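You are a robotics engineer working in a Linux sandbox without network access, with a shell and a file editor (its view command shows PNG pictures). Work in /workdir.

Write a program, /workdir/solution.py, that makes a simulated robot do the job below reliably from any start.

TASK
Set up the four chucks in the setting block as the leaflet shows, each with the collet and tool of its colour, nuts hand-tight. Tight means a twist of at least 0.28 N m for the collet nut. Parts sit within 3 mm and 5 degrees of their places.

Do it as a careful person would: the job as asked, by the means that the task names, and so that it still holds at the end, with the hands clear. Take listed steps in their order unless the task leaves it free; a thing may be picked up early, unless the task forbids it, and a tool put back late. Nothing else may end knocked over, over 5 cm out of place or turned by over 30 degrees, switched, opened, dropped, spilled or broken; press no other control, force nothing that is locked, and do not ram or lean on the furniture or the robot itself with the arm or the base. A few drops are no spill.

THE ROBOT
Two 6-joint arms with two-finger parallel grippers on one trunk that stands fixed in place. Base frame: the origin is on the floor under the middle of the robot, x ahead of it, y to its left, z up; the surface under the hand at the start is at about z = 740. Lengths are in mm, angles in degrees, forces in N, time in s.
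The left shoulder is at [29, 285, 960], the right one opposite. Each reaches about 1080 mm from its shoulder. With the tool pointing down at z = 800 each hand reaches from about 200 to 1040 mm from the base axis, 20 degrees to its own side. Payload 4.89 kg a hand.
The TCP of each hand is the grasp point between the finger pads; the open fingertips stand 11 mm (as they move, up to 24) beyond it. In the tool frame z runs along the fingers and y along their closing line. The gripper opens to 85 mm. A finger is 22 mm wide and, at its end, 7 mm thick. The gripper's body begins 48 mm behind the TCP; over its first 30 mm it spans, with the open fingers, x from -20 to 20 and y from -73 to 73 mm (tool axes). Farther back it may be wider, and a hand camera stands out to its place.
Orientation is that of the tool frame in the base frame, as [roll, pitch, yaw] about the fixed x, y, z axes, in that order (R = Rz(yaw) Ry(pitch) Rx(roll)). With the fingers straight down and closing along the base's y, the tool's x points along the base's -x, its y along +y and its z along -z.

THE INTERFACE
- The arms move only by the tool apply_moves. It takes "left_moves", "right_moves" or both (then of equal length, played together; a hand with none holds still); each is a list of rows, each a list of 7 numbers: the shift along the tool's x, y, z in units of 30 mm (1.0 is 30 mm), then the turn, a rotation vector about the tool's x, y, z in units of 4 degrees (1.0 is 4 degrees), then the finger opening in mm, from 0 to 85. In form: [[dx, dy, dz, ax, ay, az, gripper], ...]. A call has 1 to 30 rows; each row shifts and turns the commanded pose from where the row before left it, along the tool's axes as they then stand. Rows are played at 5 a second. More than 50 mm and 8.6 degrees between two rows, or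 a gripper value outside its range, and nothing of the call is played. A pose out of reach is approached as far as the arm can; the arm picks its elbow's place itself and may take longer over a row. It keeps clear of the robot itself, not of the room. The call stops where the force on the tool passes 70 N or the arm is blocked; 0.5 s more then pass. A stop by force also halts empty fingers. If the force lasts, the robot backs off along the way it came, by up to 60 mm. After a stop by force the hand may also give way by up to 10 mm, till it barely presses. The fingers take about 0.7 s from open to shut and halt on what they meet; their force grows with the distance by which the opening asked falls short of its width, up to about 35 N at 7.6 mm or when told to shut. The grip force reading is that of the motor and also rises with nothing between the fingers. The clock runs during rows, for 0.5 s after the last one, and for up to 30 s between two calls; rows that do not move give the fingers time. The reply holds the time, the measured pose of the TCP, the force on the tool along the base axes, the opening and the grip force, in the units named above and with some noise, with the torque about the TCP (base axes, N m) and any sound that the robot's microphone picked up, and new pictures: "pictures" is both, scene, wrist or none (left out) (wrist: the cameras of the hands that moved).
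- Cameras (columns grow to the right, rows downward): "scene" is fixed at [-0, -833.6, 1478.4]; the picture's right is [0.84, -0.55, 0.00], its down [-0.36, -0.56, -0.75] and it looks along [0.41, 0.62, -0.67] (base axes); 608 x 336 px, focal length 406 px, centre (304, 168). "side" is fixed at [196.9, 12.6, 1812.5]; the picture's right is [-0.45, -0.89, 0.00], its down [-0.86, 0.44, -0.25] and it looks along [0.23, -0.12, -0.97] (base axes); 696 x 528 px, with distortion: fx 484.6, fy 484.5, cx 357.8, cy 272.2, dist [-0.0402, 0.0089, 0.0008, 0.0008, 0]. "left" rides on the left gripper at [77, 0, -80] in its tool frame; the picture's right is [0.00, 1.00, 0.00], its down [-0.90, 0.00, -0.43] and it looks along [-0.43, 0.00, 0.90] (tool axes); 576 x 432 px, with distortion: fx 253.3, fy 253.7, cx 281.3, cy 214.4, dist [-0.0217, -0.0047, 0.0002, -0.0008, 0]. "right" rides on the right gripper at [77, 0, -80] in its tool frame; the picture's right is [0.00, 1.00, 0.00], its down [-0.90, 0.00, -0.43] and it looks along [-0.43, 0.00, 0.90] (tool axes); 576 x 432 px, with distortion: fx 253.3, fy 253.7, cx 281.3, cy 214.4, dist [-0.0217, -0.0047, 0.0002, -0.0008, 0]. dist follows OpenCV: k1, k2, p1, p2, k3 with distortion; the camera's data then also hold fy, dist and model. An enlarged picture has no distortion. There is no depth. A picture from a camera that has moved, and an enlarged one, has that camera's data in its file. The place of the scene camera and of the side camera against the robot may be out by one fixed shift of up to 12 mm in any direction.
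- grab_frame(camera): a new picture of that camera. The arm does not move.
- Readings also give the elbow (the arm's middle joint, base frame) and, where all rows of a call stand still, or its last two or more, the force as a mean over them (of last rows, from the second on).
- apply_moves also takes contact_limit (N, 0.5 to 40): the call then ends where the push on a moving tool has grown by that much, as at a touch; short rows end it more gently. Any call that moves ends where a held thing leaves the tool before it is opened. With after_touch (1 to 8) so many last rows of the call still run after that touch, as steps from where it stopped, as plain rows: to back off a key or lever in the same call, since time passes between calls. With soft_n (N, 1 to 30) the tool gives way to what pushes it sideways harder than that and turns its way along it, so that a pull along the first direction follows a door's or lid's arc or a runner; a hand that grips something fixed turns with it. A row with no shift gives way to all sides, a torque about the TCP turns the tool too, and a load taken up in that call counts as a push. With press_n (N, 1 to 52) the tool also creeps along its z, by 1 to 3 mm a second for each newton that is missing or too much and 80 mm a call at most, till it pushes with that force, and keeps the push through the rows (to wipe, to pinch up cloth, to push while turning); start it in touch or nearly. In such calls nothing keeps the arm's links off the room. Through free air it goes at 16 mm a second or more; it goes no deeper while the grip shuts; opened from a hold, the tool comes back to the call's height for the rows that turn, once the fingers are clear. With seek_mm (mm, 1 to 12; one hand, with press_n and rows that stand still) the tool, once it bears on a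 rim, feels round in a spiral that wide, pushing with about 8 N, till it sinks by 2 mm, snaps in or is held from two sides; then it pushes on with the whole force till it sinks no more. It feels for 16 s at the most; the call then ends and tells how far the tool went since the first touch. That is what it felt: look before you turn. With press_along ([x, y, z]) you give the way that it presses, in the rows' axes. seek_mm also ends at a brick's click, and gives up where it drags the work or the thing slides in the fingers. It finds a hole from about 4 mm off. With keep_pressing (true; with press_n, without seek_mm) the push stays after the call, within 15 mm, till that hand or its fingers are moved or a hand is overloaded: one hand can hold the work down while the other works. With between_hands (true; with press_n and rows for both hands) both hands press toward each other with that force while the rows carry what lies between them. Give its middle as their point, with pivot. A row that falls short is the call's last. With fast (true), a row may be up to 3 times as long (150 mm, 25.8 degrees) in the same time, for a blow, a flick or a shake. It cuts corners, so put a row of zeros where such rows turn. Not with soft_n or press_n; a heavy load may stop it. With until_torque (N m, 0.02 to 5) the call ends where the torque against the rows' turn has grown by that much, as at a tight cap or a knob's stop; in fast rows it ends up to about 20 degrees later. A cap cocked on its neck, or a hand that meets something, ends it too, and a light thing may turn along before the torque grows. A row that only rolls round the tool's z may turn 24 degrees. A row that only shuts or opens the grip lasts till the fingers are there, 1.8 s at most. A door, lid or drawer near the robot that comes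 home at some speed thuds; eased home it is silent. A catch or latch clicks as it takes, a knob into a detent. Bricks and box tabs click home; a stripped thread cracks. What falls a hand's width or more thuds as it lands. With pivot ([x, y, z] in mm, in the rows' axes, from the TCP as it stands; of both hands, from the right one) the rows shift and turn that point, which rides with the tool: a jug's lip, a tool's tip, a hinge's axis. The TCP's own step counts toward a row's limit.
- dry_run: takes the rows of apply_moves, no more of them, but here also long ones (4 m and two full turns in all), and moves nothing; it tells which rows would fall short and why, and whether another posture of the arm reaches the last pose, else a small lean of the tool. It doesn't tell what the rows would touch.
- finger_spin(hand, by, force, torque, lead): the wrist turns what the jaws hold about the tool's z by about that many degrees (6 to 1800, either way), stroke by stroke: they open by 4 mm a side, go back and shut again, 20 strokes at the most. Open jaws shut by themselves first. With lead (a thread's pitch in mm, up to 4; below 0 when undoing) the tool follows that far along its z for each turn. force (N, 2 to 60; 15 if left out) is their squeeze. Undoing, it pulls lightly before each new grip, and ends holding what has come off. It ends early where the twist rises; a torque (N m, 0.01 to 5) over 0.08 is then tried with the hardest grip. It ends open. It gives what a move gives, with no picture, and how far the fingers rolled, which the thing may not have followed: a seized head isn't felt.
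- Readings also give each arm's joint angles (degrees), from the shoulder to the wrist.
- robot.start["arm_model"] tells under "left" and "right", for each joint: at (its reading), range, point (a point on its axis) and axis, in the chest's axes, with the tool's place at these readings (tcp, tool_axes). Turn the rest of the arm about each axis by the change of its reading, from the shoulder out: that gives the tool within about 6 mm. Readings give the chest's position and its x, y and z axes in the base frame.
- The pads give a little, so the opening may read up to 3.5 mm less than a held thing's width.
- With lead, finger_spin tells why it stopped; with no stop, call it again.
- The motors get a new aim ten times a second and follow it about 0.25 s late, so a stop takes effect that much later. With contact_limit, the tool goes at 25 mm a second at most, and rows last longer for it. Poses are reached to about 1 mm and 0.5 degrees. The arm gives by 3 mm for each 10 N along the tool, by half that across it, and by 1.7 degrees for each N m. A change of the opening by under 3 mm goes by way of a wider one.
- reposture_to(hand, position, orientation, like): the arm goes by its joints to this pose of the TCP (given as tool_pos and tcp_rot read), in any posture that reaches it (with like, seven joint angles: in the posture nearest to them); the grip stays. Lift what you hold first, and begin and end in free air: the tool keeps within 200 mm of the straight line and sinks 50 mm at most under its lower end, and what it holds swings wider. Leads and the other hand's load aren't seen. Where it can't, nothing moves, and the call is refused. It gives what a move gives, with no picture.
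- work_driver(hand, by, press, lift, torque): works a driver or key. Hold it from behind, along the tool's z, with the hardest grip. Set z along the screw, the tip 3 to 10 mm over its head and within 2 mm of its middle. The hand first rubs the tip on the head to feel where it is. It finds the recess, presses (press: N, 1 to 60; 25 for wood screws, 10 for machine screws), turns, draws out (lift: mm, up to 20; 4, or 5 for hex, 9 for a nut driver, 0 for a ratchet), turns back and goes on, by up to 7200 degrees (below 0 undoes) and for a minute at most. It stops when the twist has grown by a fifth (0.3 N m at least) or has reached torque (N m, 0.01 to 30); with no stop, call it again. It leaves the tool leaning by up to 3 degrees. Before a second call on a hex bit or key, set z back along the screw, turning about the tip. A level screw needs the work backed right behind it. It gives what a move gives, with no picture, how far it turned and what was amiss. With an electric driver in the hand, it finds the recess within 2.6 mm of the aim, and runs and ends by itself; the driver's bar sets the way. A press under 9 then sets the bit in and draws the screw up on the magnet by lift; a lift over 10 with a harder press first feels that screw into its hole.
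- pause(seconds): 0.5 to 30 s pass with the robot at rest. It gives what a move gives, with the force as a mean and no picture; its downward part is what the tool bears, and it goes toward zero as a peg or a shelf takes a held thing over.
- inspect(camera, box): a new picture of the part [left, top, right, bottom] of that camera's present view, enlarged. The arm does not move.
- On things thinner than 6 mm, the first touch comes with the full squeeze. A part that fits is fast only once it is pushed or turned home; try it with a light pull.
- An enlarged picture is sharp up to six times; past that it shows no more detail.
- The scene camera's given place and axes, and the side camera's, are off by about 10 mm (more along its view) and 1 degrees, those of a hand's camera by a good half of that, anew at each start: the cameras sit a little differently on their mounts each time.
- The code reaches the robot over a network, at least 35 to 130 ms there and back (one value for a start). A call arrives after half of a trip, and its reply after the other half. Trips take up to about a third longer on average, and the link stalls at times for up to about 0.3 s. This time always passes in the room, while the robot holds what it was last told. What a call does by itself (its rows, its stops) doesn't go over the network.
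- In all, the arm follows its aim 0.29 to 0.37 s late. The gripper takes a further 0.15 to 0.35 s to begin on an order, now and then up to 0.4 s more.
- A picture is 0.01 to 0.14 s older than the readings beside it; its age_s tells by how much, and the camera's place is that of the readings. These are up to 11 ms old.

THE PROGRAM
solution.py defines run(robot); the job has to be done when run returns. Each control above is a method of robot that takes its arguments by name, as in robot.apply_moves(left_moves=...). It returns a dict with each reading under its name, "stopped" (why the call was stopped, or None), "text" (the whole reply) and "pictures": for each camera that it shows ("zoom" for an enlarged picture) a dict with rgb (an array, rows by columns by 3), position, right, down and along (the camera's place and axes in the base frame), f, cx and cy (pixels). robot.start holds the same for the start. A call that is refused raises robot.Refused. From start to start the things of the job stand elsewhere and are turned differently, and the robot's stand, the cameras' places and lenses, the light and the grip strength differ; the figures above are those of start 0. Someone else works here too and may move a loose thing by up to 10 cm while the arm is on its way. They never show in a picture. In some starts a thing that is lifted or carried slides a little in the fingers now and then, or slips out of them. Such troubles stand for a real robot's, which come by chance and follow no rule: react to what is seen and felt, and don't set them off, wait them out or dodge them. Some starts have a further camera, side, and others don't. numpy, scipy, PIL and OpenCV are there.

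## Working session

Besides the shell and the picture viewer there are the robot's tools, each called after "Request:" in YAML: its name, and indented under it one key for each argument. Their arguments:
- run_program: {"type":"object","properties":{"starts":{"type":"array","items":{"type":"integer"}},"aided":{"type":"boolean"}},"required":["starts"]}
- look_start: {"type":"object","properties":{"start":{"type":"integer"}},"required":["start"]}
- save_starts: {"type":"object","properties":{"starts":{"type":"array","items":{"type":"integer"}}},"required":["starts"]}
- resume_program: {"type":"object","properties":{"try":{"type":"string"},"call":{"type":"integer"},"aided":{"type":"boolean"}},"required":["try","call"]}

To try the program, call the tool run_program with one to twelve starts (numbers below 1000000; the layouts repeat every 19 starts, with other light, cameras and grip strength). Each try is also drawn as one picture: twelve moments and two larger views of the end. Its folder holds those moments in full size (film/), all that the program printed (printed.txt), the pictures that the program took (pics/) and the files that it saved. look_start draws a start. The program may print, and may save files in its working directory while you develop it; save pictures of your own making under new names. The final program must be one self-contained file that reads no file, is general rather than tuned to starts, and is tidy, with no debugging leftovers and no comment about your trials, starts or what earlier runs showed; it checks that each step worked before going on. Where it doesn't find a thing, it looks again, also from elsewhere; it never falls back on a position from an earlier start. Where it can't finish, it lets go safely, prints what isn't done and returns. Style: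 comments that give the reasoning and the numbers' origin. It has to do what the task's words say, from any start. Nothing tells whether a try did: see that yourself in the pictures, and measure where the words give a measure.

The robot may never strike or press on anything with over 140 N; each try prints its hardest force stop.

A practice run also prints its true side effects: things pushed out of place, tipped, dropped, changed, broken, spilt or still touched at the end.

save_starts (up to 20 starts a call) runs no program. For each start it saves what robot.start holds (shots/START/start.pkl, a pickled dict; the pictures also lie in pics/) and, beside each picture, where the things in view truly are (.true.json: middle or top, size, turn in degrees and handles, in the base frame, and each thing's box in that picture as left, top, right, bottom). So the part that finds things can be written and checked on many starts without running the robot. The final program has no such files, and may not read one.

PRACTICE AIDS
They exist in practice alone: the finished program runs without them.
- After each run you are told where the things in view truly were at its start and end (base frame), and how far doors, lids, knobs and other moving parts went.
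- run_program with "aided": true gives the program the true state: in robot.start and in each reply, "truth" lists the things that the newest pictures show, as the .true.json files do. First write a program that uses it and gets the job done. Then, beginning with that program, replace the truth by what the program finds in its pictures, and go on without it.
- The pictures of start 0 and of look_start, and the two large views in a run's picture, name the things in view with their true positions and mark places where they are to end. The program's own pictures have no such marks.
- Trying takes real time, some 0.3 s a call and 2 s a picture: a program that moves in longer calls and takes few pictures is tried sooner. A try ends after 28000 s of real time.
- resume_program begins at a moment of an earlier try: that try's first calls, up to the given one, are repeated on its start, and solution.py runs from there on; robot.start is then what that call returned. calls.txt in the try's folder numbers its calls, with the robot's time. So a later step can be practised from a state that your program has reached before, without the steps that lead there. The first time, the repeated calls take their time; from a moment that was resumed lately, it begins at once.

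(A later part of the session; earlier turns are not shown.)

```bash
cd /workdir && cat src/80_job.py
```

```text
# ---------------------------------------------------------------- the job

class Job(Cell):
    """The leaflet's steps: chucks, collets, nuts, tools, and then the nuts made tight."""

    TRIES = 12
    NUT_TRAVEL = 5.4        # from resting on the thread to tight: 3.6 turns of 1.5 mm
    THREAD_PITCH = 1.5

    def __init__(self, robot):
        super().__init__(robot)
        self.tight = [False] * len(COLOURS)

    def seat(self, k, shape):
        return Pose(self.block.socket(k) + Z * shape.seat)

    def seat_goals(self, k, shape):
        return [Pose(self.seat(k, shape).p, turn(Z * yaw)) for yaw in range(0, 360, 15)]

    def mouth(self, k):
        """The height of what stands highest in a socket."""
        return max([Block.TOP + Block.KEY] + [part.surface[:, 2].max() for part in self.stacks[k]])

    # ------------------------------------------------------------ taking a part

    def approach(self, part, plans):
        """Bring a hand over the part by the first plan in reach, and fit the plan to a look from there."""
        for plan in plans:
            arm = plan.arm
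            self.stand_by(self.other(arm))
            # Seen from straight above, a tool's head hides its collar.
            aside = ((plan.take @ arm.mount).p - part.mark) * (1, 1, 0)
            look = plan.take.shifted(unit(aside) * max(55 - norm(aside), 0) * (part.shape.kind == "tool"))
            above = max(*self.safe_heights(arm, [plan.take, look]), plan.take.p[2] + 40)
            if self.travel(arm, look.at_height(above), onward=plan.take):
                break
        else:
            return None
        # Someone may have moved the part meanwhile.
        views = [arm.close_view(part.surface, 12).behind(self.screens(part))]
        pose, share = refine(part.shape, part.pose, views, (4, 3, 2, 1, 1), lift=0.3, tip=0.3)
        if share < 0.5:
            self.lookalikes.append(part)
            raise Trouble(f"the {part.shape.name} is no longer where it was")
        plan.take = pose @ part.pose.inverse() @ plan.take
        part.pose = right_way_round(pose, views) if part.shape is NUT and part.standing else pose
        return plan if part.pose is pose else None

    def reach_down(self, part, plan):
        arm, take = plan.arm, plan.take
        arm.grip = plan.opening
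        arm.play(steps(arm.aim, [take.at_height(arm.aim.p[2])] * 4))
        self.misses.append(take)        # until the fingers are there
        # In a tight place, the fingers are lined up once more just before they pass the part's top.
        if self.hand_clearance(take, plan.opening, self.screens(part)[1:]) < 5 or plan.opening < part.shape.width + 10:
            if not arm.feel_to(take.p[2] + part.surface[:, 2].max() + 3 - take.outward(arm.body)[:, 2].min(), limit=5):
                arm.settle(take.at_height(arm.pose.p[2]), within=0.8)
        if arm.feel_to(take.p[2] + 2, limit=5) and arm.pose.p[2] > take.p[2] + 5:
            raise Trouble(f"something is in the way of the {part.shape.name}")
        arm.settle(take.at_height(arm.pose.p[2]), within=1.2)
        arm.feel_to(take.p[2], limit=4, mm=1.5)

    def close_on(self, part, plan):
        arm = plan.arm
        self.reach_down(part, plan)
        stopped = arm.set_grip(0)
        if stopped or not (-3.5 < arm.opening - part.shape.width < 2.5 if plan.grip else arm.opening > 1):
            arm.let_go(plan.opening)
            raise Trouble(f"the fingers did not close on the {part.shape.name}")
        self.misses = [miss for miss in self.misses if norm(miss.p - plan.take.p) > 60]

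    def drag(self, part):
        """Pull a part into the open by any place that the fingers get at; returns whether there is one."""
        planner = Planner(self, part, [])
        upended = part.shape.kind == "chuck" and part.pose.axis[2] < -0.9
        plan = self.approach(part, planner.makeshifts(planner.tippings() if upended else planner.pinches()))
        if plan:
            arm = plan.arm
            self.close_on(part, plan)
            *way, end = (arm.aim.shifted(shift) for shift in plan.shifts)
            arm.play(steps(arm.aim, way, mm=5), contact_limit=15)
            arm.feel_to(end.p[2], limit=5, mm=3)
            arm.let_go(arm.opening + 10)
        return bool(plan)

    def roll(self, part):
        """Roll a lying part away from what it lies against; returns whether the fingertips get at it."""
        planner = Planner(self, part, [])
        plan = self.approach(part, planner.makeshifts(planner.rolls()))
        if plan:
            arm = plan.arm
            self.reach_down(part, plan)
            self.misses.pop()
            end = arm.aim.shifted(plan.shifts[0])
            arm.play([arm.aim] * 3 + steps(arm.aim, [end], mm=2.5) + [end] * 3, press_n=4)
        return bool(plan)

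    def take(self, part, plan):
        arm, shape = plan.arm, part.shape
        self.close_on(part, plan)
        # The pads centre the part between them and leave it otherwise as it stood.
        seen = arm.pose.inverse() @ part.pose
        grip = Pose(seen.p * (1, 0, 1), swing(plan.grip.axis, seen.axis * (1, 0, 1)) @ plan.grip.R)
        # A chuck that lay on its side is lifted until it could hang straight, and then looked at.
        swings = shape.kind == "chuck" and part.pose.axis[2] < 0.9
        arm.held = Part(shape, sagged(Part(shape, grip), plan.take.R, 55) if swings else grip)
        self.loose.remove(part)
        if arm.play(steps(arm.aim, [arm.aim.shifted(Z * (105 if swings else 24))], mm=8)):
            arm.let_go(plan.opening)
            raise Trouble(f"the {shape.name} is caught")
        if swings:
            self.check_grip(arm, [arm.close_view(arm.load.surface, 25)])

    def check_grip(self, arm, views):
        """Measure how the part lies in the fingers: it can slide and swivel in the pads' plane."""
        load, shape, hand = arm.load, arm.held.shape, arm.pose

        def slid(x):
            return load.pose.turned(turn(hand.R[:, :2] @ x[3:]), load.handle).shifted(hand.R @ x[:3])

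        def fitted(x):
            pose, share = fit_edges(shape.outline, slid, (6, 0.7, 6, 1, 15), views, (5, 3, 2, 1, 1), x)
            return share + likeness(shape, pose, views), pose

        starts = [np.r_[-slide * hand.R[2] * (1, 0, 1), 0, swivel]
                  for swivel, slide in product(range(-48, 49, 6), (0, 5, 10, 15))]
        starts = best_first((likeness(shape, slid(x), views), x) for x in starts)[:4]
        score, pose = best_first(fitted(x) for x in [np.zeros(5)] + [x for _, x in starts])[0]
        if score < 0.7:
            raise Trouble(f"the {shape.name} cannot be made out in the fingers")
        arm.held.pose = hand.inverse() @ pose

    def free_spot(self, near):
        """A roomy place on the bench, not far from the given one."""
        spots = self.block.pose.outward(level_grid((-230, -420), (-80, 421), 15, 6 + TABLE - Block.TOP))
        spots = spots.reshape(-1, 3)
        room = np.min([self.terrain.gap(spots)] + [norm((spots[:, None] - part.surface[::3])[..., :2]).min(axis=1)
                                                   for part in self.loose], axis=0)
        return spots[np.argmax(np.minimum(room, 85) - norm(spots - near) / 12)]

    def bench_goals(self, shape, near):
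        """Sets of poses for leaving a part on the bench, best first. Long parts are better laid down."""
        spot, tilt = self.free_spot(near), shape.lying[0]
        # The hand will have to lean over a lying part's head, so that must not point at the block.
        lying = [shape.resting(spot, side * tilt, yaw + 90 * side).shifted(Z)
                 for yaw in range(0, 181, 30) for side in (1, -1)]
        standing, upended = ([shape.resting(spot, tilt, yaw).shifted(Z) for yaw in range(0, 360, 30)]
                             for tilt in (0, 180))
        return [standing, lying, upended] if shape.length < 60 else [lying, standing]

    def put_down(self, arm):
        """Leave what the hand holds on a free spot of the bench."""
        shape = arm.held.shape
        for near in (self.block.pose.outward(X * -150), arm.pose.p):
            for goals in self.bench_goals(shape, near):
                for _, put in Planner(self, arm.load, goals).puts(arm, arm.held.pose, arm.pose.R, 3):
                    if self.travel(arm, put.shifted(Z * 30), onward=put):
                        arm.feel_to(put.p[2] - 3, limit=6 if shape.kind == "chuck" else 3, mm=3)
                        arm.let_go(arm.opening + 10)
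                        return
        raise Trouble(f"there is no room to put the {shape.name} down")

    def make_room(self, part, goals):
        """Where a part cannot go to its socket in one grip, move what hinders that, or lay it better."""
        near = [other for gap, other in cheapest((other.gap(part.surface, 60).min(), other) for other in self.loose)
                if other is not part and gap < 60]
        blocking = (other for other in near if Planner(self, part, goals, ignored=other).plans())
        for mover in chain(blocking, [part], near):
            for aside in self.bench_goals(mover.shape, self.block.pose.outward(X * -150)):
                plan = self.approach(mover, Planner(self, mover, aside).plans())
                if plan:
                    self.take(mover, plan)
                    self.put_down(plan.arm)
                    return
            if not mover.standing and (self.drag(mover) or abs(mover.pose.axis[2]) < 0.4 and self.roll(mover)):
                return
        self.misses = []
        raise Trouble(f"the {part.shape.name} lies out of the fingers' reach")

    # ------------------------------------------------------------ fitting a part

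    def watch(self, arm, points, margin):
        """Near views of the points from the working hand and from the other one standing by."""
        views, observer = [arm.close_view(points, margin)], self.other(arm)
        if self.stand_by(observer):
            hand = Boxes(arm.pose, hand_boxes(arm.opening) + [[-1], [1]])
            views.append(observer.close_view(points, margin).behind([hand]))
        return views

    def socket_shift(self, k, part, views, spread):
        """How far off its place the views show a socket, or the chuck in it, past the given part."""
        stack = self.stacks[k]
        base, outline = (stack[0].pose, stack[0].shape.outline) if stack else (self.block.pose, Block.outline)
        screens = [part] + (self.screens(stack[0]) if stack else self.fitted)
        pose, share = fit_edges(outline, base.shifted, [spread] * 3, [view.behind(screens) for view in views],
                                (2 * spread + 1, 2, 1.5, 1))
        return (pose.p - base.p) * (share > 0.35)

    def register(self, k, part, views):
        """From half a metre a view can be 2 mm out, so it is brought into line with the socket."""
        for view in views:
            view.reading = view.reading.shifted(-self.socket_shift(k, part, [view], 1.2))

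    def sight(self, arm, k):
        """Check the grip over a socket; returns the part's seat as the same views show it."""
        rim = self.block.socket(k) + 24 * heading(np.arange(0, 360, 45))
        views = self.watch(arm, np.vstack([arm.load.surface, rim]), 12)
        self.register(k, arm.load, views[1:])
        self.check_grip(arm, views)
        if arm.held.shape is NUT:
            arm.held.pose = arm.pose.inverse() @ right_way_round(arm.load.pose, views)
        return self.seat(k, arm.held.shape).p + self.socket_shift(k, arm.load, views, 0.7)

    def hover(self, arm, k):
        """Carry the held part to 18 mm over its socket: low, and not across the other sockets."""
        planner = Planner(self, arm.load, self.seat_goals(k, arm.held.shape))
        front = np.r_[(self.block.socket(k) - 90 * self.block.pose.R[:, 0])[:2], arm.aim.p[2]]
        via = front if norm((arm.aim.p - self.block.socket(k))[:2]) > 100 else None
        for _, put in planner.puts(arm, arm.held.pose, arm.pose.R, 5):
            if self.travel(arm, put.shifted(Z * (self.mouth(k) + 18 - (put @ arm.held.pose).p[2])), put, via):
                return
        raise Trouble(f"the {arm.held.shape.name} cannot be brought to its socket in this grip")

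    def lower(self, arm, seat):
        """Lower the held part by feel; returns whether it went in. If not, the hand goes back up."""
        shape, start = arm.held.shape, arm.aim
        R = swing(arm.load.pose.axis, Z) @ arm.pose.R
        seated = Pose(seat - R @ arm.held.pose.p, R)
        # Where the narrow fit begins, and how near its seat the part must get, both over the seat.
        entry, enough = {"chuck": (9, 8.5), "collet": (14, 13), "nut": (5, 2.8), "tool": (34, 22)}[shape.kind]

        def left():
            return arm.pose.p[2] - seated.p[2]

        arm.settle(seated.at_height(arm.pose.p[2]), within=2)
        if not arm.feel_to(seated.p[2] + entry + 2.5, limit=4):
            # A bore's chamfer catches within 1 mm. Should the middle fail, six places round it are tried.
            for push, aside in [(4, 0), (8, 0)] + [(6, 1.4 * heading(way)) for way in (0, 120, 240, 60, 180, 300)]:
                arm.settle(seated.shifted(Z * max(left(), entry + 2) + aside), within=0.4 if shape.kind == "tool" else 0.7)
                # The first few mm go in a move of their own, in which the arm strays least.
                if not arm.feel_to(seated.p[2] + entry - 4, limit=push, mm=2):
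                    arm.feel_to(seated.p[2] - 2, limit=push, mm=3)
                if left() < enough:
                    return True
                arm.move(arm.aim.shifted(Z * 3))
        arm.move(start, mm=15)
        return False

    def insert(self, arm, k):
        """Line the held part up over its socket by sight, lower it and let go."""
        for _ in range(4):
            self.hover(arm, k)
            seat = self.sight(arm, k)
            lined_up = angle(arm.load.pose.axis, Z) < 5 and norm((arm.load.pose.p - seat)[:2]) < 8
            if lined_up and self.lower(arm, seat):
                arm.let_go(arm.opening + 9)
                return
        raise Trouble(f"the {arm.held.shape.name} does not go in")

    def height_over_seat(self, arm, k, shape):
        """How high a part stands over its seat, by sight; infinite if it is not there or askew."""
        seat, socket = self.seat(k, shape), self.block.socket(k)
        self.rise(arm)
        self.look_at(arm, socket + Z * 50, 250, 0, 55)
        views = self.watch(arm, [socket + Z * 20, seat.outward(Z * shape.length)], 28)
        if shape is NUT:
            self.register(k, Part(shape, seat.shifted(Z * -3)), views)
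        others = [part for part in self.fitted if part.shape is not shape or part not in self.stacks[k]]
        views = [view.behind([self.block] + others) for view in views]
        pose, share = max((refine(shape, seat.shifted(Z * z), views, (4, 3, 2, 1, 1), shift=0.8, lift=4, tip=1.5)
                           for z in ((-4, 1) if shape is NUT else (0, 6))), key=itemgetter(1))
        return pose.p[2] - seat.p[2] if share > 0.35 and angle(pose.axis, Z) < 7 else np.inf

    # ------------------------------------------------------------ turning chucks and nuts

    def straddle(self, k, tip, width):
        """Put an open, upright hand around what stands in a socket, its fingertips at that height."""
        pose = Pose(np.r_[self.block.socket(k)[:2], tip + fingertip(width)], tool_axes(90))
        # A hand stands upright most easily about 550 mm from its base.
        for arm in sorted(self.arms, key=lambda arm: abs(norm((pose.p - arm.linkage.points[0])[:2]) - 550)):
            self.stand_by(self.other(arm))
            if self.travel(arm, pose.at_height(max(self.mouth(k), tip + 28) + 35), onward=pose):
                break
        else:
            raise Trouble(f"neither hand can stand upright over socket T{k + 1}")
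        arm.set_grip(width + 10)
        arm.settle(pose.at_height(arm.pose.p[2]), within=2.5)
        touched = arm.feel_to(pose.p[2], limit=5)
        if touched and arm.pose.p[2] > pose.p[2] + 4:
            raise Trouble(f"something is in the way at socket T{k + 1}")
        height = arm.pose.p[2] if touched else np.clip(arm.pose.p[2], pose.p[2] - 1.5, pose.p[2] + 1.5)
        arm.settle(pose.at_height(height), within=0.5)
        return arm

    def drop_over_keys(self, k):
        """Turn a chuck that rests on the drive keys, pressing lightly, until its slots take them."""
        # The fingertips come down on the chuck's ring, so that they cannot slide any farther.
        shape = CHUCKS[k]
        ring = self.seat(k, shape).p[2] + Block.KEY + shape.hold[0] - 2
        arm = self.straddle(k, ring + 2, shape.width)
        arm.set_grip(0)
        start, way = arm.pose, -1
        # 10 N bends the arm by 3 mm, which pushes the slots in as they pass at 15 degrees a second.
        arm.play([arm.aim] * 2, press_n=10)
        for _ in range(9):
            # Between yaw 100 and -100 the camera stays on the near side, away from the leaflet.
            left = 100 - way * lean_and_yaw(arm.aim.R)[1]
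            bumped = arm.play([arm.aim] * 2 + arm.rolled(way * min(left, 48), 3), press_n=10, until_torque=0.22)
            if arm.pose.p[2] - fingertip(shape.width) < ring - 3:
                break
            if bumped or left < 50:
                way = -way
            if norm((arm.pose.p - start.p)[:2]) > 0.7:
                arm.settle(Pose(start.p, tool_axes(lean_and_yaw(arm.aim.R)[1])), within=0.6)
        arm.let_go(shape.width + 10)
        return arm

    def stroke(self, arm, degrees, step, torque, sink=0.0):
        """Grip the nut, turn it clockwise, let go and come back; returns whether the torque came."""
        start = arm.pose
        arm.set_grip(0)
        if abs(arm.opening - NUT.width) > 3.5:
            arm.let_go(NUT.width + 10)
            raise Trouble("the fingers did not close on the nut")
        stopped = arm.play(arm.rolled(-degrees, step, sink), until_torque=torque)
        arm.let_go(NUT.width + 10)
        back = arm.rolled(90 - lean_and_yaw(arm.aim.R)[1], 22)
        arm.play(back + steps(back[-1], [Pose(start.p, tool_axes(90))]))
        return "torque" in (stopped or "")

    def start_nut(self, k):
        """Run a nut on by two turns: fast on its thread, while the collet still takes the tool."""
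        arm = self.straddle(k, self.seat(k, NUT).p[2] + 7, NUT.width)
        for _ in range(4):
            if self.stroke(arm, 180, 20, 0.25, sink=0.75 * self.THREAD_PITCH):
                break
        return arm

    def tighten(self, k):
        # With the fingertips 11 mm down the nut, the longest tool ends 4 mm short of the palm.
        arm = self.straddle(k, self.seat(k, NUT).p[2] - self.NUT_TRAVEL + NUT.length - 11, NUT.width)
        if not any(self.stroke(arm, 180, 20, 0.2, sink=self.THREAD_PITCH / 2) for _ in range(10)):
            raise Trouble(f"the nut of T{k + 1} does not come home")
        # Aim well over the 0.28 N m asked. A weak grip slips at about 0.45, and then less has to do.
        if not any(self.stroke(arm, 45, 3, torque) for torque in (0.44, 0.38, 0.32)):
            raise Trouble(f"the fingers slip on the nut of T{k + 1}")
        if abs(self.height_over_seat(arm, k, NUT) + self.NUT_TRAVEL) > 2.5:
            raise Trouble(f"the nut of T{k + 1} is tight but not down")
        self.tight[k] = True

    # ------------------------------------------------------------ the order of work

    def finish(self, k, shape, arm):
        """Turn home what stands in a socket and check it by sight; returns whether it is right."""
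        part = Part(shape, self.seat(k, shape).shifted(Z * Block.KEY))
        self.loose.append(part)
        height = self.height_over_seat(arm, k, shape)
        for _ in range(3):
            if shape.kind in ("chuck", "collet") and 3 < height < 9:    # the chuck is on top of the keys
                arm = self.drop_over_keys(k)
            elif shape is NUT and -2 < height < 6:          # a cocked nut rights itself when turned
                arm = self.start_nut(k)
            else:
                break
            height = self.height_over_seat(arm, k, shape)
        if not (-7 < height <= -2 if shape is NUT else abs(height) <= 3):
            return False
        part.pose = self.seat(k, shape).shifted(Z * height * (shape is NUT))
        self.loose.remove(part)
        self.stacks[k].append(part)
        return True

    def bring(self, k, shape):
        """One try at fitting a part; returns whether it is in place."""
        choice = [part for part in self.loose if part.shape is shape]
        if not choice:
            raise Trouble(f"the {shape.name} is nowhere to be seen")
        part = min(choice, key=lambda part: norm(part.mark - self.block.socket(k)))
        if not part.standing and not self.examine(part):
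            self.lookalikes.append(part)
            raise Trouble(f"the {shape.name} is not where it seemed to be")
        goals = self.seat_goals(k, shape)
        plan = self.approach(part, Planner(self, part, goals).plans())
        if not plan:
            self.make_room(part, goals)
            return False
        self.take(part, plan)
        self.insert(plan.arm, k)
        return self.finish(k, shape, plan.arm)

    def free_hands(self):
        """Set down what a hand still holds, by feel if no good place is found, and lift it clear."""
        for arm in self.arms:
            with suppress(Trouble):
                if arm.held:
                    self.put_down(arm)
            with suppress(Trouble):
                if arm.held:
                    arm.feel_to(TABLE, limit=4)
            if arm.grip == 0:
                arm.let_go(arm.opening + 10)
            self.rise(arm)

    def recover(self, k, shape):
        """After a try that did not end with the part in place, find out how things stand."""
        self.free_hands()
        arm = min(self.arms, key=lambda arm: norm(self.block.socket(k) - arm.linkage.points[0]))
        # A part that slips out over its socket often drops right into it.
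        self.attempt(self.finish, k, shape, arm)
        self.survey()

    def fit_all(self, step, shapes):
        """Fit one kind of part. Standing ones go first: they fall easily and hinder lying ones."""
        tries = [0] * len(shapes)
        while pending := [k for k, stack in enumerate(self.stacks) if len(stack) == step and tries[k] < self.TRIES]:
            k = min(pending, key=lambda k: (tries[k] // 2, not any(
                part.standing for part in self.loose if part.shape is shapes[k])))
            tries[k] += 1
            if not self.attempt(self.bring, k, shapes[k]):
                self.attempt(self.recover, k, shapes[k])

    def attempt(self, action, k, *details):
        try:
            return action(k, *details)
        except Trouble as trouble:
            print(f"T{k + 1}: {trouble}")
            self.free_hands()
            return False

    def work(self):
        for attempt in range(3):
            with suppress(*[Trouble] * (attempt < 2)):
                self.get_bearings()
                break
        for step, shapes in enumerate((CHUCKS, COLLETS, [NUT] * 4, TOOLS)):
            self.fit_all(step, shapes)
        for k, _ in product(range(4), range(3)):
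            if len(self.stacks[k]) == len(KINDS) and not self.tight[k]:
                self.attempt(self.tighten, k)

    def report(self):
        for k, (colour, stack) in enumerate(zip(COLOURS, self.stacks)):
            undone = ["chuck", "collet", "nut", "tool", "tightening"][len(stack) + self.tight[k]:]
            print(f"T{k + 1} ({colour}):", "not done: " + ", ".join(undone) if undone else "done")


def run(robot):
    job = Job(robot)
    try:
        job.work()
    except (Trouble, robot.Refused) as trouble:
        print("Giving up:", trouble)
    with suppress(Trouble, robot.Refused):
        job.free_hands()
        for arm in job.arms:
            if not (job.terrain and job.stand_by(arm)):
                job.park(arm)
    job.report()
```

```bash
cd /workdir && ls dev runs && for f in ed.py trace.py inject.py rec.py logs.py t_cases.py cases.py tr.sh sum.py; do echo "=== $f"; cat dev/$f; done
```

```text
dev:
calls.py
cases.py
e_collect.py
e_common.py
e_env.py
e_phys1.py
e_phys2.py
e_phys3.py
e_phys4.py
ed.py
fits.py
inject.py
logs.py
mkresume.py
o.sh
pics.py
rec.py
resume.py
slips.py
sum.py
t_cal.py
t_cases.py
t_col.py
t_height.py
t_hunt.py
t_parts.py
t_plan.py
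t_prof.py
t_s2.py
t_search.py
t_seat.py
t_ter.py
touch.py
tr.sh
trace.py

runs:
002_start0
003_start0
004_start0
005_start0
005_start10
005_start6
006_start0
006_start10
006_start11
006_start13
006_start14
006_start15
006_start16
006_start17
006_start18
006_start2
006_start3
006_start4
007_start1
008_start1
009_start1
010_start115
010_start20
010_start39
010_start58
010_start77
010_start96
011_start20
011_start96
012_start0
012_start1
013_start190
013_start191
013_start192
013_start193
013_start194
013_start195
013_start200
013_start201
013_start203
013_start205
013_start207
013_start208
014_start209
014_start211
014_start212
014_start216
014_start219
014_start220
014_start222
014_start224
014_start225
014_start226
015_start229
015_start232
015_start233
015_start234
015_start236
015_start237
015_start240
015_start242
015_start243
015_start246
016_start233
017_start233
018_start234
019_start247
019_start248
019_start249
019_start250
019_start251
019_start252
019_start253
019_start254
019_start255
019_start256
019_start257
019_start258
=== ed.py
import glob
def _find(text):
    hits=[(p,open(p).read()) for p in sorted(glob.glob('/workdir/src/*.py'))]; hits=[h for h in hits if text in h[1]]
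    if len(hits)==1 and hits[0][1].count(text)==1: return hits[0]
    print('!! NOT APPLIED',[(p,s.count(text)) for p,s in hits],repr(text[:80])); return None,None
def sub(old, new):
    p,s=_find(old)
    if p: open(p,'w').write(s.replace(old,new))
def between(first, upto, new):
    """replace from `first` up to (not including) `upto` (None: end of file)"""
    p,s=_find(first)
    if p:
        i=s.index(first); j=s.find(upto,i+1) if upto else len(s)
        if j<0: return print('!! NO END',repr(upto))
        open(p,'w').write(s[:i]+new+s[j:])
=== trace.py

# ---- development tracing (not part of the final program)
import os, traceback
cv2.setNumThreads(1)
np.set_printoptions(precision=1, suppress=True, linewidth=200)
_out = open('out.txt', 'w'); _R = [None]; _J = [None]; _depth = [0]
def _fmt(x):
    if isinstance(x, Pose):
        if x.axis[2] < -0.02 : l, y = lean_and_yaw(x.R); return '%s l%.0f@%.0f y%.0f' % (x.p, norm(l), bearing(-x.axis), y)
        return '%s t%.1f@%.0f' % (x.p, angle(x.axis, Z), bearing(x.axis))
    if isinstance(x, Part): return '<%s %s>' % (x.shape.name, _fmt(x.pose))
    if isinstance(x, (Shape, Arm)): return x.name
    if isinstance(x, Plan): return 'Plan(%s %s o%d)' % (x.arm.name, _fmt(x.take), x.opening)
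    if isinstance(x, (list, tuple)): return '[%d]' % len(x) if len(x) > 3 else '(' + ', '.join(map(_fmt, x)) + ')'
    if isinstance(x, (float, np.floating)): return '%.2f' % x
    if isinstance(x, (Cell, Planner, View, Boxes)) or callable(x): return ''
    return str(x)[:70]
def _say(*a):
    r = _R[0]; t = max([a_.reply['t'] for a_ in _J[0].arms]) if _J[0] else 0
    print('%4d %4.0f %s' % (r.n, t, ' ' * _depth[0]), *a, file=_out, flush=True)
def _wrap(owner, name, after=None, before=True):
    f = getattr(owner, name) if owner else globals()[name]
    def g(*a, **k):
        head = name + ' ' + ' '.join(_fmt(x) for x in list(a) + list(k.values()))
        if before: _say(head)
        _depth[0] += 1; c = _time.process_time()
        try: r = f(*a, **k)
        except Exception as e:
            _say('!!', name, repr(e)); raise
        finally: _depth[0] -= 1
        c = _time.process_time() - c
        extra = after(r, *a, **k) if after else ''
        if r is not None or extra or not before: _say('=' + name if before else head, '->', _fmt(r), extra or '', 'cpu%.0f' % c if c > 2 else '')
        return r
    if owner: setattr(owner, name, g)
    else: globals()[name] = g
def _state(job):
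    P = lambda p: (p.shape.name, p.pose.p, p.pose.R)
    if job.block: _R[0].note('state', block=(job.block.pose.p, job.block.pose.R), arms={a.name: (a.mount.p, a.mount.R, a.bias, a.wood) for a in job.arms},
               loose=[P(p) for p in job.loose], stacks=[[P(p) for p in s] for s in job.stacks])
def _stock(r, job, views):
    _R[0].note('stock', views=[v.n for v in views]); _state(job)
    return '%d: ' % len(job.loose) + ' '.join(_fmt(p) for p in job.loose if p.pose.axis[2] < .99 or abs(p.pose.p[2] - 741.5) > 3.5)
def _fit(r, outline, place, spread, views, *a):
    owner = getattr(outline, '__self__', None)
    _R[0].note('fit', shape=getattr(owner, 'name', 'block'), views=[v.n for v in views], p=r[0].p, R=r[0].R, share=r[1]); return getattr(owner, 'name', 'block')
_vi = View.__init__
def _view_init(s, *a): _vi(s, *a); s.n = _R[0].n
View.__init__ = _view_init
_ji = Job.__init__
def _job_init(s, *a): _ji(s, *a); _J[0] = s
Job.__init__ = _job_init
_fe = fit_edges; _quiet = [0]
def fit_edges(*a):
    r = _fe(*a)
    if not _quiet[0]: _say('fit', _fit(r, *a), _fmt(r))
    return r
def _hush(f):
    def g(*a):
        _quiet[0] += 1
        try: return f(*a)
        finally: _quiet[0] -= 1
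    return g
search = _hush(search); orient = _hush(orient); Job.check_grip = _hush(Job.check_grip)
_wrap(None, 'orient', None, False)
def _grip(r, j, a, views):
    _R[0].note('fit', shape=a.held.shape.name, views=[v.n for v in views], p=a.load.pose.p, R=a.load.pose.R, share=0)
    was = _was[0]; d = a.held.handle - was.handle
    return 'slid %s swung %.1f like %.2f' % (d, angle(was.pose.axis, a.held.pose.axis), likeness(a.held.shape, a.load.pose, views))
_was = [None]; _cg = Job.check_grip
def _check(j, a, v): _was[0] = copy(a.held); return _cg(j, a, v)
Job.check_grip = _check; _wrap(Job, 'check_grip', _grip, False)
for _n in 'find_block survey examine park take put_down make_room drag roll reach_down drop_over_keys start_nut tighten hunt recover bring'.split(): _wrap(Job, _n)
_wrap(Job, 'take_stock', _stock, False); _wrap(Planner, 'plans', None, False); _wrap(Job, 'hover', lambda r, j, a, k: _fmt(a.pose), False)
_wrap(Job, 'sight', lambda r, j, a, k: _fmt(a.load), False); _wrap(Job, 'height_over_seat', None, False); _wrap(Job, 'stroke', None, False)
_wrap(Arm, 'feel_to', lambda r, a, *x, **k: _fmt(a.load.pose if a.held else a.pose), False)
_wrap(None, 'calibrate', lambda r, b, v: _fmt(b.pose) + str([((MOUNT.inverse() @ a.mount).p, a.bias) for a in _J[0].arms]), False)
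_ob = Arm.objection
def _objection(a, p):
    r = _ob(a, p)
    if r: _say('objection', a.name, _fmt(p[-1]), r[:200].replace('\n', ' '))
    return r
Arm.objection = _objection
_run = run
_at = Job.attempt
def _attempt(j, *a):
    if _time.time() - _R[0].t0 > LIMIT: raise Trouble('dev time limit')
    return _at(j, *a)
Job.attempt = _attempt; LIMIT = 7000; Job.TRIES = 9
def run(robot):
    _R[0] = Recorder(robot)
    try: _run(_R[0])
    except Exception:
        _say(traceback.format_exc()); raise
    finally: _say('END cpu %.0f wall %.0f' % (_time.process_time(), _time.time() - _R[0].t0))
=== inject.py
# ---- development: drop parts on purpose, to exercise the recovery
import random as _rnd
LIMIT = 7000
_todo = {}
def _plan_drops(seed):
    g = _rnd.Random(seed)
    for name in g.sample([s.name for s in TOOLS], 2) + g.sample([s.name for s in CHUCKS], 1) + g.sample([s.name for s in COLLETS] + ['nut'] * 2, 1):
        _todo[name] = g.uniform(0.35, 1.0)
_play = Arm.play; _carry = [False]; _hv = Job.hover
def _hover(j, a, k):
    _carry[0] = True
    try: return _hv(j, a, k)
    finally: _carry[0] = False
Job.hover = _hover
def _playing(a, poses, **o):
    if _carry[0] and a.held and a.held.shape.name in _todo:
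        n = max(1, int(_todo.pop(a.held.shape.name) * len(poses)))
        while n > 26:
            _play(a, poses[:20]); poses = poses[20:]; n -= 20
        part = (poses + poses[-1:] * 4)[:n + 3]
        rows = a.rows(part)
        for row in list(rows.values())[0][n:]: row[6] = round(a.held.shape.width + 7)
        a.reply = a.robot.apply_moves(**rows); a.aim = part[-1]
        _say('DROP', _fmt(a.load), n, len(poses))
        name, a.held = a.held.shape.name, None
        _play(a, [a.aim.shifted(Z * 15), a.aim.shifted(Z * 30)]); a.set_grip(0)
        raise Trouble(f'dev drop of {name}')
    return _play(a, poses, **o)
Arm.play = _playing
def _no_tighten(j, k): j.tight[k] = True
_run2 = run
def run(robot):
    _plan_drops(str(robot.start['left_tool_pos']) + str(robot.start['right_force']))
    _run2(robot)
=== rec.py


# ---- development recorder (not part of the final program)
import pickle as _pk, time as _time
class Recorder:
    def __init__(s, robot):
        s._r = robot; s.Refused = robot.Refused; s.start = robot.start; s.n = 0
        s._f = open('log.pkl', 'wb'); s._put('start', {}, robot.start); s.t0 = _time.time()
    def _put(s, name, kw, out):
        o = {k: v for k, v in out.items() if k != 'pictures'}
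        o['pictures'] = {c: {k: v for k, v in p.items() if k != 'rgb'} for c, p in out.get('pictures', {}).items()}
        o['wall'] = _time.time(); o['cpu'] = _time.process_time()
        _pk.dump((s.n, name, kw, o), s._f); s._f.flush()
    def note(s, tag, **data):
        _pk.dump((s.n, 'note', tag, data), s._f); s._f.flush()
    def __getattr__(s, name):
        def call(**kw):
            out = getattr(s._r, name)(**kw); s.n += 1; s._put(name, kw, out)
            return out
        return call
=== logs.py
import pickle,glob,cv2,numpy as np,json
np.set_printoptions(precision=2,suppress=True,linewidth=190)
def folder(r): return glob.glob('/workdir/runs/%03d_*'%r)[0] if isinstance(r,int) else r
def load(r):
    f=open(folder(r)+'/log.pkl','rb');L=[]
    while True:
        try:L.append(pickle.load(f))
        except EOFError:break
    return L
import sys; sys.path.insert(0,'/workdir')
import lib
class Rb:
    Refused=Exception
class Run:
    """Rebuilds the arms and every hand-camera View of a recorded run."""
    def __init__(s,r):
        s.dir=folder(r); s.L=load(r); s.robot=Rb(); s.robot.start=s.L[0][3]
        s.arms={h:lib.Arm(s.robot,h) for h in('left','right')}
        s.shots={}; s.notes=[]; last=s.robot.start; s.replies={}
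        for n,name,kw,o in s.L:
            if name=='note': s.notes.append((n,kw,o)); continue
            if 'left_tool_pos' in o: last=o
            s.replies[n]=last
            if name in('grab_frame','inspect') and kw['camera'] in s.arms:
                c=list(o['pictures'])[0]; s.shots[n]=(kw['camera'],c,o['pictures'][c],last)
        fs=[f for f in glob.glob(s.dir+'/pics/*.png') if not f.split('/')[-1].startswith('000_')]
        fs.sort(key=lambda f:int(f.split('/')[-1].split('_')[0])); fs=fs[max(0,len(fs)-len(s.shots)):]
        if len(fs)!=len(s.shots): print('pictures',len(fs),'shots',len(s.shots))
        s.files=dict(zip(s.shots,fs))
    def bgr(s,n): return cv2.imread(s.files[n])
    def view(s,n):
        h,c,p,rep=s.shots[n]; a=s.arms[h]; a.reply=rep
        b=s.bgr(n); v=lib.View(dict(p,rgb=b[:,:,::-1]),a); v.bgr=b; v.n=n
        return v
    def tagged(s,tag): return [(n,d) for n,t,d in s.notes if t==tag]
    def views(s,tag): return [s.view(n) for n,d in s.tagged(tag)]
def calibrated(d):
    r=Run(d); pose,c=pickle.load(open('/workdir/cal006.pkl','rb'))[d]
    for h,(m,b) in c.items(): r.arms[h].mount,r.arms[h].bias=m,b
    r.block=lib.Block(pose); r.sv=r.views('survey')
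    G=lib.level_grid(pose.p-[260,450,0],pose.p+[0,450,0],15,740).reshape(-1,3)
    for a in r.arms.values(): a.wood=lib.wood_hue([v for v in r.sv if v.arm is a],G)
    r.truth=list({str(dd['truth']['centre']):dd['truth'] for n,dd in r.tagged('part')}.values())
    return r
def matim(v):
    m=lib.materials(v)[...,:6]
    return np.clip(m[...,:5]@np.array([(-200,-200,55),(-200,55,55),(-200,30,-200),(55,-200,-200),(-200,-200,-200.)])+m[...,5:]*200+(1-m[...,5:])*[90,130,160],0,255).astype('u1')
def draw(v,items,s=1.5,im=None):
    if im is None: im=cv2.resize((255*(np.clip(v.rgb[...,::-1],0,255)/255.)**.7).astype('u1'),None,fx=s,fy=s,interpolation=cv2.INTER_CUBIC)
    for pose,ol in items:
        P=pose.outward(ol(pose.inward(v.eye.p)).points);P=P[v.sees(P)]
        for u in (v.project(P)+.5)*s-.5: cv2.circle(im,tuple(np.round(u).astype(int).tolist()),1 if s*v.f>900 else 0,(255,0,255),-1)
    return im
def shape_of(name):
    if 'nut' in name: return lib.NUT
    k=[c in name.split('-')[0] for c in lib.COLOURS].index(True)
    return (lib.CHUCKS if 'chuck' in name else lib.COLLETS if 'collet' in name else lib.TOOLS)[k]
SH={s.name:s for s in lib.CHUCKS+lib.COLLETS+lib.TOOLS+[lib.NUT]}
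def job_at(d,call,terrain=True):
    """The Job as it stood after the last stock-taking up to this call."""
    r=Run('/workdir/runs/'+d); j=lib.Job(r.robot); j.arms=[r.arms['right'],r.arms['left']]
    n,st=[x for x in r.tagged('state') if x[0]<=call][-1]
    j.block=lib.Block(lib.Pose(*st['block']))
    for h,(p,R,b,w) in st['arms'].items(): a=r.arms[h]; a.mount,a.bias,a.wood=lib.Pose(p,R),b,w
    P=lambda x:lib.Part(SH[x[0]],lib.Pose(*x[1:]))
    j.loose=[P(x) for x in st['loose']]; j.stacks=[[P(x) for x in s] for s in st['stacks']]
    j.sv=[r.view(k) for k in [x for x in r.tagged('stock') if x[0]<=call][-1][1]['views']]
    if terrain: j.terrain=lib.Terrain(j.block,j.sv,j.loose+j.fitted)
    return r,j
def ortho(j,s=1):
    t=j.terrain; G=lib.level_grid(t.low,t.low+np.r_[t.height.shape,0]*t.STEP,2./s,740); im=np.zeros(G.shape,'u1'); best=np.full(G.shape[:2],1e9)
    for v in j.sv:
        px=v.project(G); ok=lib.sample(v.open_mask(),px,cv2.BORDER_CONSTANT)>.9; d=np.where(ok,lib.norm((G-v.eye.p)[...,:2]),1e9); m=d<best; best[m]=d[m]; im[m]=lib.sample(v.bgr,px)[m]
    h=cv2.resize(t.height.astype('f4'),im.shape[1::-1],interpolation=cv2.INTER_NEAREST); c=cv2.applyColorMap((255*np.sqrt(h/280)).astype('u1'),cv2.COLORMAP_TURBO); c[h==0]=im[h==0]//2
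    return np.hstack([im[::-1,::-1],c[::-1,::-1]])
=== t_cases.py
from cases import *
import time
f=lambda x:'l%.0f@%.0f y%.0f'%(angle(x.axis,-Z),bearing(-x.axis),lean_and_yaw(x.R)[1])
for i in range(len(CASES)):
    r,j,p,vs=case(i)
    k=COLOURS.index(p.shape.colour);P=Planner(j,p,j.seat_goals(k,p.shape));print(CASES[i],j.block.pose.inward(p.mark))
    for name,g in (('plans',P.plans),('pinch',lambda:P.makeshifts(P.tippings() if i==5 else P.pinches())),('roll',lambda:P.makeshifts(P.rolls()))):
        t=time.time();ps=g()
        print('  ',name,'%.0fs'%(time.time()-t),len(ps),*[(q.arm.name,f(q.take),q.opening,'g%.1f'%j.clearance(q.take.outward(hand_points(q.opening)),P.others),q.shifts and q.shifts[-1].round()) for q in ps[:1]])
=== cases.py
import sys;sys.path.insert(0,'dev')
from logs import *
from lib import *
CASES=[('015_start229',1688,'blue tool'),('015_start232',763,'yellow collet'),('015_start232',1926,'green tool'),('015_start233',1454,'red tool'),('015_start233',1697,'yellow tool'),('015_start234',600,'yellow chuck'),('015_start236',1638,'blue tool')]
def case(i):
    d,c,name=CASES[i]; r,j=job_at(d,c)
    p=[p for p in j.loose if p.shape.name==name][0]
    fits=[x for n,x in r.tagged('fit') if n<=c and x['shape']==name and len(x['views'])>=2]
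    f=fits[-1]; p.pose=Pose(f['p'],f['R']); return r,j,p,f['views']
if __name__=='__main__':
  ims=[]
  for i in range(len(CASES)):
    r,j,p,vs=case(i); b=j.block.pose
    print(CASES[i],'foot',b.inward(p.pose.p),'head',b.inward(p.pose.outward(Z*p.shape.length)),'terr',j.terrain.gap(p.surface).min())
    ims.append(np.hstack([cv2.resize(r.bgr(n)[::-1,::-1],(256,192)) for n in (vs*2)[:3]]))
  ims+=[ims[0]*0]*(len(ims)%2)
  cv2.imwrite('v/p.png',np.vstack([np.hstack(ims[k:k+2]) for k in range(0,len(ims),2)]))
=== tr.sh
#!/bin/bash
awk -v a=$2 -v b=$3 '$1>=a && $1<=b' /workdir/runs/$1/out.txt | sed -E 's/  +/ /g; s/\[ /[/g; s/^ ?([0-9]+) [0-9]+ /\1 /; s/hand would fall short://' | grep -v "^[0-9]* =" | cut -c1-${4:-150}
=== sum.py
import sys,re,glob
import numpy as np
for d in sys.argv[1:]:
    print('==',d.split('/')[-1]); cur=''
    for l in open(d+'/out.txt'):
        l=re.sub(' +',' ',l.strip()).replace('[ ','['); w=l.split(' ')
        if len(w)<3: continue
        if w[2]=='bring': cur=' '.join(w[3:])
        show=(w[2]=='!!' and w[3] in('bring','tighten','recover')) or w[2] in('hunt','=hunt','make_room','DROP','drag','END','put_down') or 'Traceback' in l or 'Error' in l
        if w[2]=='check_grip':
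            m=re.search(r'slid \[(.*)\] swung (\S+) like (\S+)',l); s=np.array(m[1].split(),float)
            if np.linalg.norm(s)>2.2 or float(m[2])>4 or float(m[3])<(.3 if "tool" in cur else .5): print(' ',w[0],cur,m[0])
        if w[2]=='take_stock' and '<' in l: print(' ',w[0],'stock',l.split('None')[1][:200])
        if w[2]=='=bring' and w[4]=='False': print(' ',w[0],cur,'False')
        if show: print(' ',w[0],' '.join(w[2:])[:110].replace('Trouble',''))
```

```bash
cd /workdir && python3 dev/sum.py runs/019_start250 | tail -32 | cut -c1-220; cat dev/t_plan.py; cat dev/t_hunt.py; cat dev/pics.py; cat dev/fits.py
```

```text
  1414 !! bring ("the nut lies out of the fingers' reach")
  1486 make_room <nut [423.3 -68.7 739.5] t0.1@51> [24]
  1486 !! bring ("the nut lies out of the fingers' reach")
  1558 make_room <nut [423.1 -68.6 739.8] t0.1@-5> [24]
  1558 !! bring ("the nut lies out of the fingers' reach")
  1630 make_room <nut [422.7 -68.1 740. ] t0.0@-150> [24]
  1630 !! bring ("the nut lies out of the fingers' reach")
  1702 make_room <nut [423.2 -68.4 739.6] t0.1@41> [24]
  1702 !! bring ("the nut lies out of the fingers' reach")
  1774 make_room <nut [422.8 -68.1 740. ] t0.1@50> [24]
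  1774 !! bring ("the nut lies out of the fingers' reach")
  1846 make_room <nut [423. -68.3 739.7] t0.1@4> [24]
  1846 !! bring ("the nut lies out of the fingers' reach")
  1918 make_room <nut [423.1 -68.4 739. ] t0.1@10> [24]
  1918 !! bring ("the nut lies out of the fingers' reach")
  1990 make_room <nut [422.5 -68. 740.2] t0.0@173> [24]
  1990 !! bring ("the nut lies out of the fingers' reach")
  2062 make_room <nut [423.1 -68.7 739. ] t0.1@21> [24]
  2062 !! bring ("the nut lies out of the fingers' reach")
  2134 make_room <nut [422.9 -68.5 739.8] t0.1@-6> [24]
  2134 !! bring ("the nut lies out of the fingers' reach")
  2206 make_room <nut [422.7 -68.1 739.7] t0.0@-69> [24]
  2206 !! bring ("the nut lies out of the fingers' reach")
  2278 make_room <nut [423.2 -68.5 739.3] t0.1@3> [24]
  2278 !! bring ("the nut lies out of the fingers' reach")
  2350 make_room <nut [422.9 -68.3 739.8] t0.1@50> [24]
  2350 !! bring ("the nut lies out of the fingers' reach")
  2422 make_room <nut [423.1 -68.6 739.4] t0.0@77> [24]
  2422 !! bring ("the nut lies out of the fingers' reach")
  2505 DROP <green tool [479.7 -258.9 895.6] t0.1@96> 12 14
  2507 !! bring ('dev drop of green tool')
  2612 END cpu 714 wall 4976
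import sys;sys.path.insert(0,'dev')
from logs import *
from lib import *
import time,glob
cv2.setNumThreads(1)
f=lambda x:'l%.0f@%.0f y%.0f'%(angle(x.axis,-Z),bearing(-x.axis),lean_and_yaw(x.R)[1])
class Got(Exception): pass
def ap(j,part,plans):
    if plans: raise Got('%s %s %s'%(part.shape.name,'grip' if plans[0].grip else 'o%d'%plans[0].opening,f(plans[0].take)))
Job.approach=ap
for d in sys.argv[1:]:
    d=d[5:]; rr=Run('/workdir/runs/'+d); r,j=job_at(d,rr.tagged('state')[0][0]); o=[d[4:]];t=time.time()
    for shapes in (CHUCKS,COLLETS,[NUT]*4,TOOLS):
      for k in sorted(range(4),key=lambda k:not any(p.standing for p in j.loose if p.shape is shapes[k])):
        sh=shapes[k];c=[p for p in j.loose if p.shape is sh]
        if c:
          part=min(c,key=lambda p:norm(p.mark-j.block.socket(k)))
          P=Planner(j,part,j.seat_goals(k,sh));ps=P.plans();m='NONE'
          if ps: p=ps[0];g=j.hand_clearance(p.take,p.opening,P.others);m='%s g%.0f'%(f(p.take),g)
          else:
            try: j.make_room(part,j.seat_goals(k,sh))
            except (Got,Trouble) as e: m='ROOM: %s'%e
          if not ps or g<5: o.append('%s%s %s'%(sh.name,'(L)'*int(not part.standing),m))
          j.loose.remove(part)
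        else: o.append('MISSING '+sh.name)
        j.stacks[k].append(Part(sh,j.seat(k,sh).shifted(-3*Z*(sh is NUT))))
    print(' | '.join(o),'%.0fs'%(time.time()-t),flush=True)
import sys;sys.path.insert(0,'dev')
from logs import *
from lib import *
import time
for s in map(int,sys.argv[1:]):
  r=calibrated(f'runs/006_start{s}');j=Job(r.robot);j.arms=[r.arms['right'],r.arms['left']];j.block=r.block
  j.take_stock(r.sv);o=[];t=time.time()
  for part in j.loose:
    if part.standing and np.random.rand()<.6: continue
    V=[v.behind([p for p in j.loose if p is not part]) for v in r.sv]
    M=sightings(part.shape,V,j.on_bench); d=[norm(m-part.mark) for m in M]
    if not M: o.append(part.shape.name+' NONE'); continue
    i=int(np.argmin(d)); sc,p=orient(part.shape,M[i],nearest_views(V,M[i],3))
    o.append('%s%s #%d/%d %.0fmm -> %.2f %.0fmm %.0fdeg'%(part.shape.name,'(L)'*int(not part.standing),i,len(M),d[i],sc,norm(Part(part.shape,p).mark-part.mark),angle(p.axis,part.pose.axis)))
  print(s,' | '.join(o),'%.1fs each'%((time.time()-t)/len(o)),flush=True)
import sys; sys.path.insert(0,'/workdir/dev')
from logs import *
# usage: pics.py run n1 n2 ... [run2 n...]  -> v/p.png
ims=[];W=420;g=.7;cols=3
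for a in sys.argv[1:]:
    if a.startswith('w='): W=int(a[2:]); continue
    if a.startswith('g='): g=float(a[2:]); continue
    if a.startswith('c='): cols=int(a[2:]); continue
    if 'start' in a: r=Run('/workdir/runs/'+a); continue
    n=int(a); n=max(k for k in r.files if k<=n)
    im=cv2.resize((255*(r.bgr(n)/255.)**g).astype('u1'),(W,W*3//4),interpolation=cv2.INTER_AREA)
    cv2.putText(im,str(n),(4,16),0,.55,(0,255,255),2); ims.append(im)
while len(ims)%cols: ims.append(0*ims[0])
cv2.imwrite('/workdir/v/p.png',np.vstack([np.hstack(ims[i:i+cols]) for i in range(0,len(ims),cols)]))
import sys; sys.path.insert(0,'/workdir/dev')
from logs import *
from lib import *
# usage: fits.py run call ... : overlays of the fits noted at these calls
ims=[];W=400;cols=4
for a in sys.argv[1:]:
    if a.startswith('w='): W=int(a[2:]); continue
    if a.startswith('c='): cols=int(a[2:]); continue
    if 'start' in a: r,j=job_at(a,10**6,False); continue
    F=[d for n,d in r.tagged('fit') if n==int(a)]; F=list({d['shape']:d for d in sorted(F,key=lambda d:d['share'])}.values())
    for k in F[0]['views']:
        v=r.view(k); im=draw(v,[(Pose(d['p'],d['R']),SH[d['shape']].outline if d['shape'] in SH else Block.outline) for d in F],W/576)
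        im=cv2.resize(im,(W,W*3//4)); cv2.putText(im,str(k),(4,16),0,.55,(0,255,255),2); ims.append(im)
while len(ims)%cols: ims.append(0*ims[0])
cv2.imwrite('/workdir/v/p.png',np.vstack([np.hstack(ims[i:i+cols]) for i in range(0,len(ims),cols)]))
```

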